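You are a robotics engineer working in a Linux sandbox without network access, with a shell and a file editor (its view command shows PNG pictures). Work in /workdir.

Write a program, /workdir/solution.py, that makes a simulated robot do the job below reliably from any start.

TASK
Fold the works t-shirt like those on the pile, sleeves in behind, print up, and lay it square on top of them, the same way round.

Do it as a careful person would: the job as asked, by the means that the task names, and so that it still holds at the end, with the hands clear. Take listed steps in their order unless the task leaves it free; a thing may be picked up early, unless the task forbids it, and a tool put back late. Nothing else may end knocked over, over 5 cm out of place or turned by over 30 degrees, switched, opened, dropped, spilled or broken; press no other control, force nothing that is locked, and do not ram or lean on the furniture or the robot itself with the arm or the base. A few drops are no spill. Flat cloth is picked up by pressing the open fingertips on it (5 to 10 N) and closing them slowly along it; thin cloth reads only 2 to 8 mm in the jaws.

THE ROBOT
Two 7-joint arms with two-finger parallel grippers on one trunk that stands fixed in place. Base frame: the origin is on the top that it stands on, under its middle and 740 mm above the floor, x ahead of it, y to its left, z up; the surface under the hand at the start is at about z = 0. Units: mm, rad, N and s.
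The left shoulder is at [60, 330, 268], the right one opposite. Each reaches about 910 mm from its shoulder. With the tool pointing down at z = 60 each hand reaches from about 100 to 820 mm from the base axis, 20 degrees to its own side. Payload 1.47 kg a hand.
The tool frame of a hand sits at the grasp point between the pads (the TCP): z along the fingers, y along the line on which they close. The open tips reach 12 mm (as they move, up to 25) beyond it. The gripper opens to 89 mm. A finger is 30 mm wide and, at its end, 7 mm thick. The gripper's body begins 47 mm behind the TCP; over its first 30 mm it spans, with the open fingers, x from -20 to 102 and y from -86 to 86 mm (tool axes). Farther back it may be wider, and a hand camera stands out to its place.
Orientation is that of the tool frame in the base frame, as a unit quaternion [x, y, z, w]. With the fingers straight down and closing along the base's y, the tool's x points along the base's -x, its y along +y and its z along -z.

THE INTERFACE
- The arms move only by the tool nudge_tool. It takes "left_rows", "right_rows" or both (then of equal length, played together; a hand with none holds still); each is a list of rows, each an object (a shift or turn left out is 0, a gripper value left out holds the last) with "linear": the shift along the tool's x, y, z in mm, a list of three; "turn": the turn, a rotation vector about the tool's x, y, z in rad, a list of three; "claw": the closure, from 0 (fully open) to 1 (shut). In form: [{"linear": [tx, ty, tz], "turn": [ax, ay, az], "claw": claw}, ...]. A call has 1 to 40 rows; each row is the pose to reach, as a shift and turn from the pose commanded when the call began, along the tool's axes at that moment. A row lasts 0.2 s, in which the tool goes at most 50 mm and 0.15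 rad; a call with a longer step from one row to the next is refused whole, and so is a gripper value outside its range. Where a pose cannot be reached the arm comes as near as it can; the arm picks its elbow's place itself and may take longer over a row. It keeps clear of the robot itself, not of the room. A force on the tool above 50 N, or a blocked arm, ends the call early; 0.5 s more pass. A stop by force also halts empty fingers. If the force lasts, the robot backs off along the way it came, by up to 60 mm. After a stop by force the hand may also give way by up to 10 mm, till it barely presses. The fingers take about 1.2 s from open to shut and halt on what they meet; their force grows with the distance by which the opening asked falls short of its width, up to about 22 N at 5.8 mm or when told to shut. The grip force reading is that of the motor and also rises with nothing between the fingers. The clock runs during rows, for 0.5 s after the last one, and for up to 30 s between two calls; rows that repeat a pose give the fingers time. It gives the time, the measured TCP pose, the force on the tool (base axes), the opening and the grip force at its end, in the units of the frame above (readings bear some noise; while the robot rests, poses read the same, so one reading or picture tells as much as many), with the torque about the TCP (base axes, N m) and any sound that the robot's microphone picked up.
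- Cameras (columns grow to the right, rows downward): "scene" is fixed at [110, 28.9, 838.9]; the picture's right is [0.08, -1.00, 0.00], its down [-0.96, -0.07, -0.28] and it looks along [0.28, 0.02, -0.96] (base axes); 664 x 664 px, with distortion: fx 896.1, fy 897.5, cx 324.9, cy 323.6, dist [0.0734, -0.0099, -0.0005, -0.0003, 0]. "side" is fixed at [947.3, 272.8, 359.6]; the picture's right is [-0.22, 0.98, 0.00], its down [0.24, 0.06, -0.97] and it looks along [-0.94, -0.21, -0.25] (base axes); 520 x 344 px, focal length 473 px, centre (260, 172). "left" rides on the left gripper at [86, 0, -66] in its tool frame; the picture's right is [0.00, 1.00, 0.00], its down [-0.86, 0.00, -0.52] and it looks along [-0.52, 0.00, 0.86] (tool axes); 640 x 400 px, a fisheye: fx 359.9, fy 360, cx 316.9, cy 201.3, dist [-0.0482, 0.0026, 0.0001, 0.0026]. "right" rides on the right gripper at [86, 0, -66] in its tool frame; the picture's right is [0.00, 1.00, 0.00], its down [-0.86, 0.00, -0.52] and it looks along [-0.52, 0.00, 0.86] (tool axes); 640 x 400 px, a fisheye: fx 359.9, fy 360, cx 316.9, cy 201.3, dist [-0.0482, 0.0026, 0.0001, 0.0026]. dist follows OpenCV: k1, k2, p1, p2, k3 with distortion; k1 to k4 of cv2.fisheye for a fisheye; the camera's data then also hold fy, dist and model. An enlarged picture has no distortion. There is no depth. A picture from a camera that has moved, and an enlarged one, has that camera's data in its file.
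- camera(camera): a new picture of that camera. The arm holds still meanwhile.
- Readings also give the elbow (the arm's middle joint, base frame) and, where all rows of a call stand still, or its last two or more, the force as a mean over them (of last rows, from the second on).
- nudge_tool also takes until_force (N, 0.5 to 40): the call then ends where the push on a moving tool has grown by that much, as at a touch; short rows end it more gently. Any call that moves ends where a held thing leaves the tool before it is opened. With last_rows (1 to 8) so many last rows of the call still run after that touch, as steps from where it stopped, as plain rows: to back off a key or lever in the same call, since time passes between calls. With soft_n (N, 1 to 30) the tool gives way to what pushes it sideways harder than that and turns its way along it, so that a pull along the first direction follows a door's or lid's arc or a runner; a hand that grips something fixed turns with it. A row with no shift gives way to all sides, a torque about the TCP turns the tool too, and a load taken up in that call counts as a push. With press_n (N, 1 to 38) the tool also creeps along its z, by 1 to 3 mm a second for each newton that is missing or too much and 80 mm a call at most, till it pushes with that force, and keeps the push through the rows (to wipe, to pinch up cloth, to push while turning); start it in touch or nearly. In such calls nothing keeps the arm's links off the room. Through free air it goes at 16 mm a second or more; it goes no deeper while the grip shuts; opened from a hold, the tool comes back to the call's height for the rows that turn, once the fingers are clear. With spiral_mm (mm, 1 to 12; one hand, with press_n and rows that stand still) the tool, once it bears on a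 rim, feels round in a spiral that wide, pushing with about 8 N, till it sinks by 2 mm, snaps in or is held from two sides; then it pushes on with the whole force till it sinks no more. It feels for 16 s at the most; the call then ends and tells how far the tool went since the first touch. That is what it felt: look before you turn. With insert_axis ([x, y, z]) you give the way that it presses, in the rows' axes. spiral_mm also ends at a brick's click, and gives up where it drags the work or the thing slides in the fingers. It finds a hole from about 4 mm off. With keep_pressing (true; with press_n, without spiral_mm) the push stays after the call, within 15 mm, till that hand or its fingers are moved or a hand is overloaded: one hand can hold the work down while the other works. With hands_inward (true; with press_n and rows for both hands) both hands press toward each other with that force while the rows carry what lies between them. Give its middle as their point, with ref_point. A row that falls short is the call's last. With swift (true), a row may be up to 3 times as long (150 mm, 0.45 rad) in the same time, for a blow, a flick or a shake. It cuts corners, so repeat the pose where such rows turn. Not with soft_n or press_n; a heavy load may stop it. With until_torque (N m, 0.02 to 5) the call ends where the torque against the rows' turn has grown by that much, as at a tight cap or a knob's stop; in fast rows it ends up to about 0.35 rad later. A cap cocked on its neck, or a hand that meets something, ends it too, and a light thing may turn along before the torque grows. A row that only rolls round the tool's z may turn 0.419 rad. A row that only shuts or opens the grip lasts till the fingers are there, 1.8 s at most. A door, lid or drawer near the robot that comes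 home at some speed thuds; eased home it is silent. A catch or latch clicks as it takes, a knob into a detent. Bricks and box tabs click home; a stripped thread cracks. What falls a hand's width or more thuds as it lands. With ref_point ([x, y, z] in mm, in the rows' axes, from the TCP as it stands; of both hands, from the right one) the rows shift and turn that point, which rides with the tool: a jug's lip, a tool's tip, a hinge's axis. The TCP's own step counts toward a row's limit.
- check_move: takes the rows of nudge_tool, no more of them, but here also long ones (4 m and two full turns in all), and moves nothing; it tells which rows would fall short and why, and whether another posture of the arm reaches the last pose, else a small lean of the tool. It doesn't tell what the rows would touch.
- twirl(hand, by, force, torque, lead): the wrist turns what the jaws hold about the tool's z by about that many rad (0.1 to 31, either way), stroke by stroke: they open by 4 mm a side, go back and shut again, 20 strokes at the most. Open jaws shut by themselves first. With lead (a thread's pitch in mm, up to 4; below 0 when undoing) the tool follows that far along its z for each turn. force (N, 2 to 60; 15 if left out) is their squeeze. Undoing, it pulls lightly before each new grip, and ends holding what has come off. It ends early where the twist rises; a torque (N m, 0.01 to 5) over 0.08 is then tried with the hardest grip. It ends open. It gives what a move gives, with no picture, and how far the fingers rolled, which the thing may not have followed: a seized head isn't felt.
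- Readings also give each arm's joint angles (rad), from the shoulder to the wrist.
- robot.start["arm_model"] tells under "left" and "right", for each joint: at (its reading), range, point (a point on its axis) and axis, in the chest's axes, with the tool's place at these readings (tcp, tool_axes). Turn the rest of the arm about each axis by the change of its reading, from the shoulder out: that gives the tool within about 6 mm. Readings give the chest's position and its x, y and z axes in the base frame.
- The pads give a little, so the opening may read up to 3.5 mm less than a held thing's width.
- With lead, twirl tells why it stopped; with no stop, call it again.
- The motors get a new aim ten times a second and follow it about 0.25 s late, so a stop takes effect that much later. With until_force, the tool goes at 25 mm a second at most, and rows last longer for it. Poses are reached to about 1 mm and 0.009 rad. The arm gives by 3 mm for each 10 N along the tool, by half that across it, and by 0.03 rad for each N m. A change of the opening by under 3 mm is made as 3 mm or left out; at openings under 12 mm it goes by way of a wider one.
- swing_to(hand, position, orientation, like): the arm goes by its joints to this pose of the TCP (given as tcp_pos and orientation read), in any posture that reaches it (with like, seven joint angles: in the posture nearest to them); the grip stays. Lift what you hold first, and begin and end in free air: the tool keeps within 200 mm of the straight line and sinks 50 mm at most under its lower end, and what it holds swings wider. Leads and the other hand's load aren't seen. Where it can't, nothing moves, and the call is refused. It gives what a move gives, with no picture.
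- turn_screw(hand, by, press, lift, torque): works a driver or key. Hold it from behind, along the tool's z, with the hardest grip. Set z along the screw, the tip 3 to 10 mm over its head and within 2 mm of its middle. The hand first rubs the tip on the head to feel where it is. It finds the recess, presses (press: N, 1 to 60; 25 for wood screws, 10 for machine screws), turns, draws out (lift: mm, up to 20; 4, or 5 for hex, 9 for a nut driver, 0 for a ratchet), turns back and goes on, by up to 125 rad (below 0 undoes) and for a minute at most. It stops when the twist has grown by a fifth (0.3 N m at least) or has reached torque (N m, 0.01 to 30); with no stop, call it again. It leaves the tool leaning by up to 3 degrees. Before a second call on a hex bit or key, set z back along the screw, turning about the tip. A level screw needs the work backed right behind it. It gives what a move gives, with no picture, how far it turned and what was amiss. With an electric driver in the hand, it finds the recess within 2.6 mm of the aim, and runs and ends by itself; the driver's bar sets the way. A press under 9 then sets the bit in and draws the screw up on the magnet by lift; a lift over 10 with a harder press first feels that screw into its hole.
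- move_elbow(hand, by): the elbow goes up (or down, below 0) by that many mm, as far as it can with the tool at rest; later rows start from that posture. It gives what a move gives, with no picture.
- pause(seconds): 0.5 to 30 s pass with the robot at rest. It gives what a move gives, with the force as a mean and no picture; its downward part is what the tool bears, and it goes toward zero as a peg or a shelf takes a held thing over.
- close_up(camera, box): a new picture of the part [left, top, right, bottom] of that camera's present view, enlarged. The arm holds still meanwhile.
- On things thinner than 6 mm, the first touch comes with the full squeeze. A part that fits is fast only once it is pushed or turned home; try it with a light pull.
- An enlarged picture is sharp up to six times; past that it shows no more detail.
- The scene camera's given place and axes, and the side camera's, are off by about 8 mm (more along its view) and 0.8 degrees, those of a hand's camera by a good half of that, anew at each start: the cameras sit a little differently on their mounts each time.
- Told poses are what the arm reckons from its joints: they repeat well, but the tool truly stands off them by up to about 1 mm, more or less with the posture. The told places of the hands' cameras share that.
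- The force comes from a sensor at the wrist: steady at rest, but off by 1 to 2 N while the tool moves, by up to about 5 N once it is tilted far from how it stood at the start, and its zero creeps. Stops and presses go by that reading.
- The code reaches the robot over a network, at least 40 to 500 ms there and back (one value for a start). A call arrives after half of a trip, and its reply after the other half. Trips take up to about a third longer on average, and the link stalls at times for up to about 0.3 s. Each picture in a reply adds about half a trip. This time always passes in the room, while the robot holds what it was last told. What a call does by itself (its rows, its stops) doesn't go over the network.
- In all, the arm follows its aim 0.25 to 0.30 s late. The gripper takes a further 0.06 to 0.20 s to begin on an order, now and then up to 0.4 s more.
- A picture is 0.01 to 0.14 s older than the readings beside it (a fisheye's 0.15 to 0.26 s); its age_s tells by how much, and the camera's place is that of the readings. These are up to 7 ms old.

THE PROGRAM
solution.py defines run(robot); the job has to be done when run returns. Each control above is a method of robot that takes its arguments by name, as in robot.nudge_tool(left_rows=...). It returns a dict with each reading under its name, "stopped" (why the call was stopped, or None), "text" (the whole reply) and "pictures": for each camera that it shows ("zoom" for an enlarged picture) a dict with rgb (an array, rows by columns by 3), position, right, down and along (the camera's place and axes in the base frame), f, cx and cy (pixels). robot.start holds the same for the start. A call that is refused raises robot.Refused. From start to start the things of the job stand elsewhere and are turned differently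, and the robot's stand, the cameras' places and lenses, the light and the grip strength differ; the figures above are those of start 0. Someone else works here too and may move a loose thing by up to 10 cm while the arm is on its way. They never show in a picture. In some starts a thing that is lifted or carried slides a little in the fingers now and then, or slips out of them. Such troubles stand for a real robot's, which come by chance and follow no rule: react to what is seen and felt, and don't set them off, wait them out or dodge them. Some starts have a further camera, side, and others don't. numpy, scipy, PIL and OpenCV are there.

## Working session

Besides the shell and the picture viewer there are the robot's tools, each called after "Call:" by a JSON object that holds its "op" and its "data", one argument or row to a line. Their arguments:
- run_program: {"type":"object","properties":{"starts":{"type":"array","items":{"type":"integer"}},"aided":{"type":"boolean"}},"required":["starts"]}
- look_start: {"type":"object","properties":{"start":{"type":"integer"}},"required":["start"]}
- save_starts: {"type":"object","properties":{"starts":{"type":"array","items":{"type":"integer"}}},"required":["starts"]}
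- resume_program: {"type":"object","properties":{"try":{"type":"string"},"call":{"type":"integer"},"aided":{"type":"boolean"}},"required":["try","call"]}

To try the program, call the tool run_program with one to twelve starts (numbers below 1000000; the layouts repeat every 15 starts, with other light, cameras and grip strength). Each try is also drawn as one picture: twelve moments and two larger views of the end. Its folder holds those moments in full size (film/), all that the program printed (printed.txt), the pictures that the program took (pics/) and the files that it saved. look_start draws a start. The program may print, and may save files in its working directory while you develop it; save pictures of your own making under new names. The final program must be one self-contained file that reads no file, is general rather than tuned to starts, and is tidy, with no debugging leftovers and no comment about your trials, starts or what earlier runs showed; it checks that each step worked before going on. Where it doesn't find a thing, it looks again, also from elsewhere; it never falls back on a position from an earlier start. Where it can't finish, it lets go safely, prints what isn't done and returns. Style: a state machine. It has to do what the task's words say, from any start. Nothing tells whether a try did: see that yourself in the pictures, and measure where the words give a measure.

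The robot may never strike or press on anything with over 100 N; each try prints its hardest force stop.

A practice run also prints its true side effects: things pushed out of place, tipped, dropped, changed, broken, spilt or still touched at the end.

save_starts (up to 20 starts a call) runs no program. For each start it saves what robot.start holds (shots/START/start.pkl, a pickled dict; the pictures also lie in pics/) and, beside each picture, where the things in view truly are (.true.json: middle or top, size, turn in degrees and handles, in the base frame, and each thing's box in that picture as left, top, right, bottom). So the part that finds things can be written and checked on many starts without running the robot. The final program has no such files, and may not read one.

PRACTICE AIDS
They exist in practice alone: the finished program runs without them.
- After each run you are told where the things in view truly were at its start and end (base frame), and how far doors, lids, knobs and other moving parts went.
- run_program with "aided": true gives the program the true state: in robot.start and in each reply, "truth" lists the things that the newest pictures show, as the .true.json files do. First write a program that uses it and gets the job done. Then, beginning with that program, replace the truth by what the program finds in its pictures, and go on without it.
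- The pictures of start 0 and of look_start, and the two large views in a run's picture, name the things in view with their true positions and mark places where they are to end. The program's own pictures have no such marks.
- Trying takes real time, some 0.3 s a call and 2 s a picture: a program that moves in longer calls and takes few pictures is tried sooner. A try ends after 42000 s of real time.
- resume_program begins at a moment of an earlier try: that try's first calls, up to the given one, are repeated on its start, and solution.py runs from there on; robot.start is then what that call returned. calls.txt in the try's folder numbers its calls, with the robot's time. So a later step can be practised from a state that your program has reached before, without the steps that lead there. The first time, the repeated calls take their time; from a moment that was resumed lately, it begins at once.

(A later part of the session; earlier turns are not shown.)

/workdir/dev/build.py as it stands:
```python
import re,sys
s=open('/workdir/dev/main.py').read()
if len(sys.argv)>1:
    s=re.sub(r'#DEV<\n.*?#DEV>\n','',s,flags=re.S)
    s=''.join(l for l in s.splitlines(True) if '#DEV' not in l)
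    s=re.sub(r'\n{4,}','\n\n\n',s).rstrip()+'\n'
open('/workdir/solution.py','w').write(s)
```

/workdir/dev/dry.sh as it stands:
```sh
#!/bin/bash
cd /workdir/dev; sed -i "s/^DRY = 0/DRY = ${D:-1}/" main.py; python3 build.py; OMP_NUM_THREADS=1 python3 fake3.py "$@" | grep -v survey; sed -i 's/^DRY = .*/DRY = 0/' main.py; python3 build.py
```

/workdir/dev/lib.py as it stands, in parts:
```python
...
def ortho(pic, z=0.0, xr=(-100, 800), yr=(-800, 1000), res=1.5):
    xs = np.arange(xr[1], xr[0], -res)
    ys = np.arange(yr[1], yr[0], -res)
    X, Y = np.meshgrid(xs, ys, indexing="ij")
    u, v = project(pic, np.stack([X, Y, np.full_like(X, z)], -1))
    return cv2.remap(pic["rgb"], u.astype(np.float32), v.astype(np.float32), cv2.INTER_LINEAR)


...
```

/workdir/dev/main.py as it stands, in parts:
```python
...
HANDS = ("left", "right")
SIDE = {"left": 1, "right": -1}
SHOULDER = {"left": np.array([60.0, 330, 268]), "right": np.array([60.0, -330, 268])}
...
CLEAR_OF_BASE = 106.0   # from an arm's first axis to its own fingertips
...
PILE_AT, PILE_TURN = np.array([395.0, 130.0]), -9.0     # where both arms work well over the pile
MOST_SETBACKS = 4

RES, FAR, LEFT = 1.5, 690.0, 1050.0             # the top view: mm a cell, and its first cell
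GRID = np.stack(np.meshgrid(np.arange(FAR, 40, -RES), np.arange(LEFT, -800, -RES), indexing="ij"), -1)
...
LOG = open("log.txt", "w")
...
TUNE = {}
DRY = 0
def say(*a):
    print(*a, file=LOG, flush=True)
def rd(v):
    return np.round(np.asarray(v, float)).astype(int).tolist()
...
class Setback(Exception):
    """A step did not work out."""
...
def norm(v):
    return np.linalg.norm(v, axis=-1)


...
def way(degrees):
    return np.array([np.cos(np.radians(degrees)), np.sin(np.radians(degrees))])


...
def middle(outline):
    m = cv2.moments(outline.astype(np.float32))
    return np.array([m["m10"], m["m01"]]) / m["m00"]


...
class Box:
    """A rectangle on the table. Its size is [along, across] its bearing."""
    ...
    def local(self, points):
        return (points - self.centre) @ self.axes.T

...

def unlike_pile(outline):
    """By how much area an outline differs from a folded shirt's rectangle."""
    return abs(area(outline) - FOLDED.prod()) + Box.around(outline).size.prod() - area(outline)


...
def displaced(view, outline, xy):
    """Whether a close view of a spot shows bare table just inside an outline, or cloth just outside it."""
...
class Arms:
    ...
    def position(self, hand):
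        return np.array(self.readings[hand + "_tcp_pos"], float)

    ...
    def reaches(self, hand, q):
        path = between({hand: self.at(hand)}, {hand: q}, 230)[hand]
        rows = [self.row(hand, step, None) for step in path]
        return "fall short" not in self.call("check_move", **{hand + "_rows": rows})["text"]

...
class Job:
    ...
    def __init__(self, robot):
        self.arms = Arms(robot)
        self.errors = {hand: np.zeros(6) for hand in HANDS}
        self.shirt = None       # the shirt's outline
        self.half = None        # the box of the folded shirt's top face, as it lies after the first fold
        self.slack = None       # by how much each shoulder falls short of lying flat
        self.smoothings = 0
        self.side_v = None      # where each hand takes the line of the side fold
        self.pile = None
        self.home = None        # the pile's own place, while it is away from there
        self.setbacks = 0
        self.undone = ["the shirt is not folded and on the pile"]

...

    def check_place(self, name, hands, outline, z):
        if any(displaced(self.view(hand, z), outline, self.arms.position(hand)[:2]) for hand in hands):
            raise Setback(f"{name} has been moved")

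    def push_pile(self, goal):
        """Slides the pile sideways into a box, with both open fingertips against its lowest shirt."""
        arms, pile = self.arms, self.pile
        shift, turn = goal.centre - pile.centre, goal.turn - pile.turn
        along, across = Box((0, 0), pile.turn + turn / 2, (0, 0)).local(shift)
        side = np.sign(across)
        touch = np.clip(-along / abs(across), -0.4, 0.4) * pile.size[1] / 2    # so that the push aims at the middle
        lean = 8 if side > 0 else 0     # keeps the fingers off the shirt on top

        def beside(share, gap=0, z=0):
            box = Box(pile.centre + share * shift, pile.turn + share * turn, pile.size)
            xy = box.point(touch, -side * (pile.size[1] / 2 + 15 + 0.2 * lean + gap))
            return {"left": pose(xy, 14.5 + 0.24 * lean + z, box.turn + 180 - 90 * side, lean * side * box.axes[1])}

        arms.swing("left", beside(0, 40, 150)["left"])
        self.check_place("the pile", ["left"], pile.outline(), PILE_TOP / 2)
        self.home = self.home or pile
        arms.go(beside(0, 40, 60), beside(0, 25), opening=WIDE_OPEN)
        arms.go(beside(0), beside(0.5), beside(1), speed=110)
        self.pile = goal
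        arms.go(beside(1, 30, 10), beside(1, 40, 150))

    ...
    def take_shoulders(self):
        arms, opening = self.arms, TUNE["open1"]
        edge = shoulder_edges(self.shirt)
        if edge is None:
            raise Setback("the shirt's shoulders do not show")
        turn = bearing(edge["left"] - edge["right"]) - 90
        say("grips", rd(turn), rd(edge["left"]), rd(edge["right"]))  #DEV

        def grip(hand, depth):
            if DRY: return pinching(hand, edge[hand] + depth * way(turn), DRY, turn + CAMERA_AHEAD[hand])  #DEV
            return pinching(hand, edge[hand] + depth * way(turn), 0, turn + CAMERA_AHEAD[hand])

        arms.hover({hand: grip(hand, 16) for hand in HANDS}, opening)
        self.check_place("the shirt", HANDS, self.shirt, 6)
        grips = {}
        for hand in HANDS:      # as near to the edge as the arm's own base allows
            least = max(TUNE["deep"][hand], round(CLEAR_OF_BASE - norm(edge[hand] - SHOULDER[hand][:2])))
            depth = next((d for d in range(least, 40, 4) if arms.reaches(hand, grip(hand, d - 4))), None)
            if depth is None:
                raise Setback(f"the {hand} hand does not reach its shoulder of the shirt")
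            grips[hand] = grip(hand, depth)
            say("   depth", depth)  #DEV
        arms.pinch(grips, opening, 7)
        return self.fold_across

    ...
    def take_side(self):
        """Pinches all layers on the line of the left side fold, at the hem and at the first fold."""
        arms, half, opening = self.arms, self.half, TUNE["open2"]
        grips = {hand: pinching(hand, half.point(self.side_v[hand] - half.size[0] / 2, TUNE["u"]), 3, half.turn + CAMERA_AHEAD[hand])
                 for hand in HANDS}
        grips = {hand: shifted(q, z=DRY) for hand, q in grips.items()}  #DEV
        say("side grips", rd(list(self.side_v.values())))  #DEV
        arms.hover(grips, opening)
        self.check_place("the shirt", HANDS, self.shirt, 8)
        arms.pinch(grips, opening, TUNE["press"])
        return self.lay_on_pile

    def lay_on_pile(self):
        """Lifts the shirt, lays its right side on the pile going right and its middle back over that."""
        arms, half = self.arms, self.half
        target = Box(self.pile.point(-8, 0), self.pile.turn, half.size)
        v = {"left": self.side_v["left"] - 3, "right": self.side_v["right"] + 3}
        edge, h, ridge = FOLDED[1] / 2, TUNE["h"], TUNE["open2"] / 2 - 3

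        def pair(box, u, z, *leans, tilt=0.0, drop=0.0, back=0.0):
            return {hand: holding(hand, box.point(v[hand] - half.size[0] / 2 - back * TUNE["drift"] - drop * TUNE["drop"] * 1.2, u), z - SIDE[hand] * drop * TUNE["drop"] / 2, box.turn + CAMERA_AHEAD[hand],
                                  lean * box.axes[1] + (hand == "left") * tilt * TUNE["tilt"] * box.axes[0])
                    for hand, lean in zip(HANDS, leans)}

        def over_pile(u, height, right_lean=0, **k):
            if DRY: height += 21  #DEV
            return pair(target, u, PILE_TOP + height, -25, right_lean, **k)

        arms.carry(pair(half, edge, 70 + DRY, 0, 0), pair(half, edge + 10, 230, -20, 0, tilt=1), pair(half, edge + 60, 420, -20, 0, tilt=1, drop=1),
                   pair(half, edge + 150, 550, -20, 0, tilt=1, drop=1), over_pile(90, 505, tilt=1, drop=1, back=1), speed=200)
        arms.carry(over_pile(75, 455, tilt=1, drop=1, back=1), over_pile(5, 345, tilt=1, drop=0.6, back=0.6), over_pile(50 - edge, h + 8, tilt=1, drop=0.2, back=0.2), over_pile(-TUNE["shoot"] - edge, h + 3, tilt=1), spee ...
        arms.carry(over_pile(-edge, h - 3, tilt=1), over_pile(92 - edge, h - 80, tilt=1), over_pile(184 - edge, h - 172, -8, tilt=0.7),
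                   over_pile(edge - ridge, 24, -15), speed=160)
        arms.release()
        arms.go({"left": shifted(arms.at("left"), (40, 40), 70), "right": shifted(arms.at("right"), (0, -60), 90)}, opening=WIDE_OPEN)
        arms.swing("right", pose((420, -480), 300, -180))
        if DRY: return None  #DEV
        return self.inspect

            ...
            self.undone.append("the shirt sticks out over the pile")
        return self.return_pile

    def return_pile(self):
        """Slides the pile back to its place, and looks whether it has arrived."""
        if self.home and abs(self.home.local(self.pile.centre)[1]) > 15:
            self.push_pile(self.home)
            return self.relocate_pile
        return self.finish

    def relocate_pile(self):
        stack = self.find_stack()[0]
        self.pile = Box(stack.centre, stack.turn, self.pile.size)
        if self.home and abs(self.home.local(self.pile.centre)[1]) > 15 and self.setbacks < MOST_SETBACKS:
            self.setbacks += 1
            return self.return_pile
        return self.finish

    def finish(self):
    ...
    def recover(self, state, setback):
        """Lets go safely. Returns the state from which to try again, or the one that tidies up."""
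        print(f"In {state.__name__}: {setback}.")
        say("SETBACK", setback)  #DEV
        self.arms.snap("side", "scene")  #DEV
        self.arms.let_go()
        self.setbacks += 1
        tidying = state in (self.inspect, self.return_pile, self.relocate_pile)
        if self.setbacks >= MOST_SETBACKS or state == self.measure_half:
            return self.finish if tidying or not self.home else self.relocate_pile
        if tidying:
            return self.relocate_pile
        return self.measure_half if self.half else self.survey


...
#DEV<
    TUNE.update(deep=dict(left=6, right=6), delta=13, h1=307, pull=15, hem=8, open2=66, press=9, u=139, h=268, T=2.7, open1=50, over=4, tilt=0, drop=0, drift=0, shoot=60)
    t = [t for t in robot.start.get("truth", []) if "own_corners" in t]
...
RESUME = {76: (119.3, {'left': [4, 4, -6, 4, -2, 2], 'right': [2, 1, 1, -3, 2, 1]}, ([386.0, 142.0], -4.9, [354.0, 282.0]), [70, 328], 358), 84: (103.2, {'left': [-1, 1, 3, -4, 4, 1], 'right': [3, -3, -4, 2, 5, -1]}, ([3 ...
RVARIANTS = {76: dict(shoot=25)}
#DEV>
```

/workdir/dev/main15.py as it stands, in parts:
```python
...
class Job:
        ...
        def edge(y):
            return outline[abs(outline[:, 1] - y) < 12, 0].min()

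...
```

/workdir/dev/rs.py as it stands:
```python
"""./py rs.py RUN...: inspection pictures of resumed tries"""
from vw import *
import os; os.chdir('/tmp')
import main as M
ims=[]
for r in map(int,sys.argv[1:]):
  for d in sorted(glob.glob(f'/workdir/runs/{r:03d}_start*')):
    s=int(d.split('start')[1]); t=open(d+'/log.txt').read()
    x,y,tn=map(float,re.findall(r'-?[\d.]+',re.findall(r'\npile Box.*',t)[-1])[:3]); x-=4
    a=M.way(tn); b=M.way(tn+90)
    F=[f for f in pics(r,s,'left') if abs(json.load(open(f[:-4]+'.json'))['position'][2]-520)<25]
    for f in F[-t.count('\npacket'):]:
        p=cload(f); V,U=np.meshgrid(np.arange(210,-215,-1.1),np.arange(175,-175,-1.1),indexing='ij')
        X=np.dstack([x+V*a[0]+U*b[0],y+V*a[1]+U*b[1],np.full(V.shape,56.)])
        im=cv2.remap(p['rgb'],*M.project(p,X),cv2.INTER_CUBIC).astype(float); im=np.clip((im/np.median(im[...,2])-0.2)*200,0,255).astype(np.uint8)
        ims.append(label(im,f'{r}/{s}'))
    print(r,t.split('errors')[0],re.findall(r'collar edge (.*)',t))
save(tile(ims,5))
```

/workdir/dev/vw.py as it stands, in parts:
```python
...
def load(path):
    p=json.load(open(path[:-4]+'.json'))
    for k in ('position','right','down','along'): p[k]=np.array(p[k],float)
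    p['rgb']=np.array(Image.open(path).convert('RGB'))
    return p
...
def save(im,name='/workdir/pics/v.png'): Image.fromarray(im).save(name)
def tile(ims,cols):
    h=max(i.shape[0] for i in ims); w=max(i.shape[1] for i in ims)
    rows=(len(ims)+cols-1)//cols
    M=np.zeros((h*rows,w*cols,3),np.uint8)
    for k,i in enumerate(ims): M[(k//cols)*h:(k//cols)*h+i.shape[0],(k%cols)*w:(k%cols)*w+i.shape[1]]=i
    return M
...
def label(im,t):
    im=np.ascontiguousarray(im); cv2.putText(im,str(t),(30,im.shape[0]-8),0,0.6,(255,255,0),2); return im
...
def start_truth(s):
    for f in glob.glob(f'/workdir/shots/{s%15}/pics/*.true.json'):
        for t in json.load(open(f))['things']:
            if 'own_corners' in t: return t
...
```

View /workdir/pics/v.png

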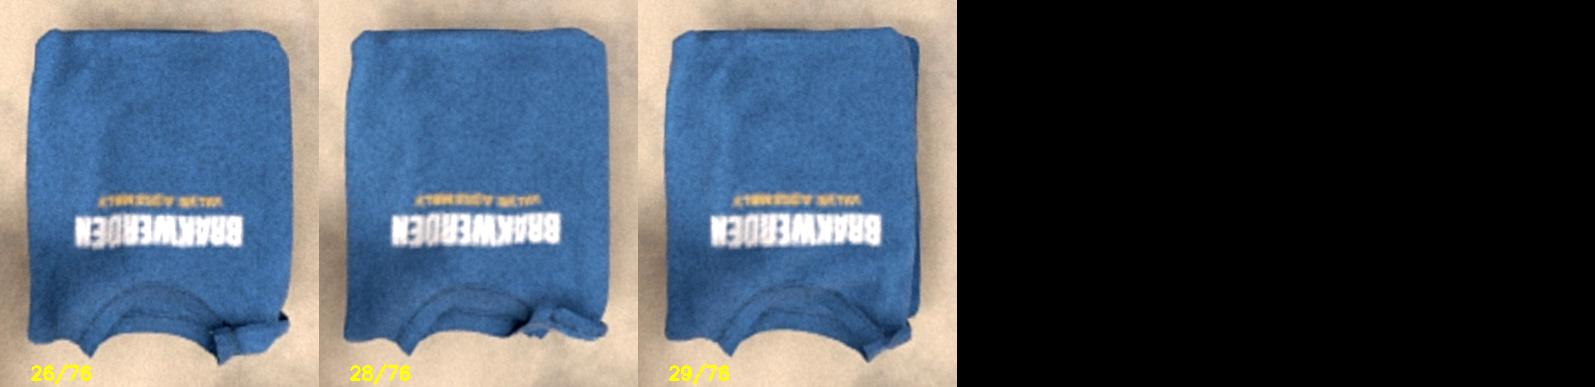

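```bash
cd /workdir; python3 - <<'E'
s=open('dev/main.py').read()
s=s.replace('tilt=0.0, drop=0.0, back=0.0):','tilt=0.0, drop=0.0, back=0.0, up=0.0):')
s=s.replace('z - SIDE[hand] * drop * TUNE["drop"] / 2,','z - SIDE[hand] * drop * TUNE["drop"] / 2 + (hand == "left") * up * TUNE["up"],')
s=s.replace('over_pile(-TUNE["shoot"] - edge, h + 3, tilt=1)','over_pile(-TUNE["shoot"] - edge, h + 3, tilt=1, up=1)')
s=s.replace('over_pile(-edge, h - 3, tilt=1), over_pile(92 - edge, h - 80, tilt=1)','over_pile(-edge, h - 3, tilt=1, up=1), over_pile(92 - edge, h - 80, tilt=1, up=2)')
s=s.replace('over_pile(184 - edge, h - 172, -8, tilt=0.7)','over_pile(184 - edge, h - 172, -8, tilt=0.7, up=2)')
s=s.replace('shoot=60)','shoot=60, up=0)')
s=s.replace('RVARIANTS = {76: dict(shoot=25)}','RVARIANTS = {76: dict(up=14)}')
open('dev/main.py','w').write(s)
E
python3 dev/build.py
```

```text
(no output)
```

Call:
{"op": "resume_program", "data": {
  "try": "024_start76",
  "call": 64,
  "aided": true
}}

```text
start 76: the program ran to its end; ended at 145 s after 9 calls; force stops 0; side effects: wt pile was pushed out of place; picture: runs/030_start76/film.png
truly, at the start (base frame, mm): blue works t-shirt middle [327.0, 36.0, 12.0], its own corners (two of the hem, then the upper outer ends) [[621.0, -176.0, 10.0], [561.0, 250.0, 2.0], [176.0, 345.0, 7.0], [201.0, -183.0, 40.0]], the middle of its top edge [179.0, 47.0, 2.0], 56% lying open
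truly, at the end (base frame, mm): blue works t-shirt middle [387.0, 140.0, 52.0], its own corners (two of the hem, then the upper outer ends) [[258.0, 123.0, 41.0], [291.0, 207.0, 48.0], [328.0, 120.0, 49.0], [327.0, 178.0, 40.0]], the middle of its top edge [222.0, 157.0, 45.0], 28% lying open; folded works t-shirt middle [382.0, 139.0, 29.0], turned 84.0 degrees; folded works t-shirt middle [366.0, 150.0, 9.0], turned 82.0 degrees; yellow hex key middle [330.0, -830.0, 45.0], turned 90.0 degrees
```

```bash
cd /workdir; sed -i 's/RVARIANTS = {76: dict(up=14)}/RVARIANTS = {76: dict(drop=25, drift=25)}/' dev/main.py; python3 dev/build.py
```

```text
(no output)
```

Call:
{"op": "resume_program", "data": {
  "try": "024_start76",
  "call": 64,
  "aided": true
}}

```text
start 76: the program ran to its end; ended at 145 s after 9 calls; force stops 0; side effects: wt pile was pushed out of place; picture: runs/031_start76/film.png
truly, at the start (base frame, mm): blue works t-shirt middle [327.0, 36.0, 12.0], its own corners (two of the hem, then the upper outer ends) [[621.0, -176.0, 10.0], [561.0, 250.0, 2.0], [176.0, 345.0, 7.0], [201.0, -183.0, 40.0]], the middle of its top edge [179.0, 47.0, 2.0], 56% lying open
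truly, at the end (base frame, mm): blue works t-shirt middle [389.0, 139.0, 52.0], its own corners (two of the hem, then the upper outer ends) [[261.0, 127.0, 45.0], [291.0, 202.0, 48.0], [335.0, 129.0, 63.0], [323.0, 176.0, 40.0]], the middle of its top edge [222.0, 155.0, 41.0], 29% lying open; folded works t-shirt middle [382.0, 139.0, 29.0], turned 84.0 degrees; folded works t-shirt middle [366.0, 150.0, 9.0], turned 82.0 degrees; yellow hex key middle [330.0, -830.0, 45.0], turned 90.0 degrees
```

```bash
cd /workdir; sed -i 's/RVARIANTS = {76: dict(drop=25, drift=25)}/RVARIANTS = {76: dict(tilt=-20)}/' dev/main.py; python3 dev/build.py
```

```text
(no output)
```

Call:
{"op": "resume_program", "data": {
  "try": "024_start76",
  "call": 64,
  "aided": true
}}

```text
start 76: the program ran to its end; ended at 146 s after 9 calls; force stops 0; side effects: wt pile was pushed out of place; picture: runs/032_start76/film.png
truly, at the start (base frame, mm): blue works t-shirt middle [327.0, 36.0, 12.0], its own corners (two of the hem, then the upper outer ends) [[621.0, -176.0, 10.0], [561.0, 250.0, 2.0], [176.0, 345.0, 7.0], [201.0, -183.0, 40.0]], the middle of its top edge [179.0, 47.0, 2.0], 56% lying open
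truly, at the end (base frame, mm): blue works t-shirt middle [391.0, 142.0, 52.0], its own corners (two of the hem, then the upper outer ends) [[266.0, 133.0, 41.0], [291.0, 202.0, 52.0], [334.0, 147.0, 57.0], [337.0, 188.0, 40.0]], the middle of its top edge [223.0, 159.0, 41.0], 29% lying open; folded works t-shirt middle [382.0, 139.0, 29.0], turned 84.0 degrees; folded works t-shirt middle [366.0, 150.0, 9.0], turned 82.0 degrees; yellow hex key middle [330.0, -830.0, 45.0], turned 90.0 degrees
```

```bash
cd /workdir; dev/py rs.py 26 29 30 31 32
```

```text
26 76 None  ['6 -4']
29 76 {'shoot': 25}  ['10 -2']
30 76 {'up': 14}  ['26 26']
31 76 {'drop': 25, 'drift': 25}  ['6 3']
32 76 {'tilt': -20}  ['8 3']
```

View /workdir/pics/v.png

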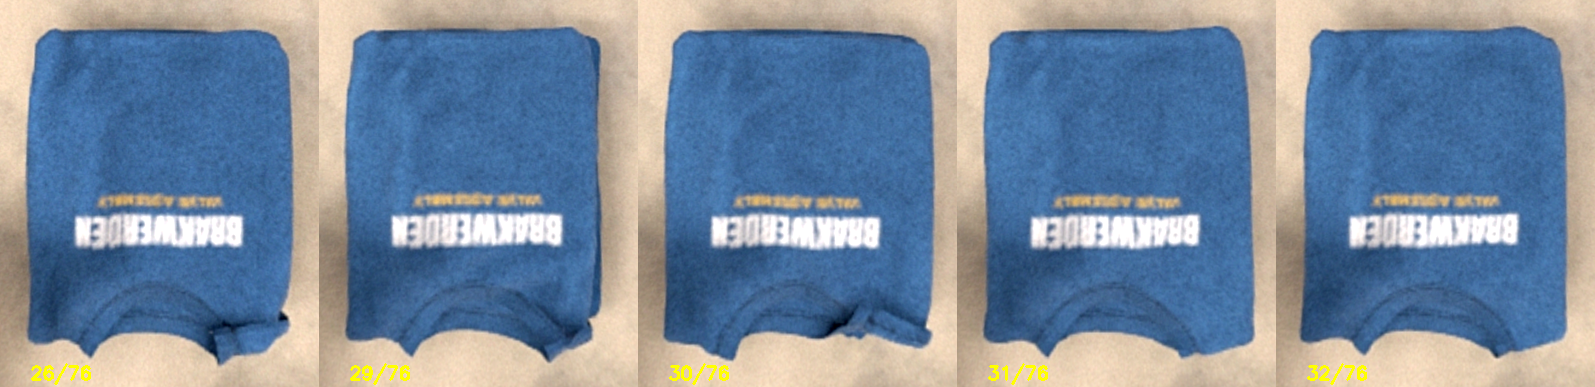

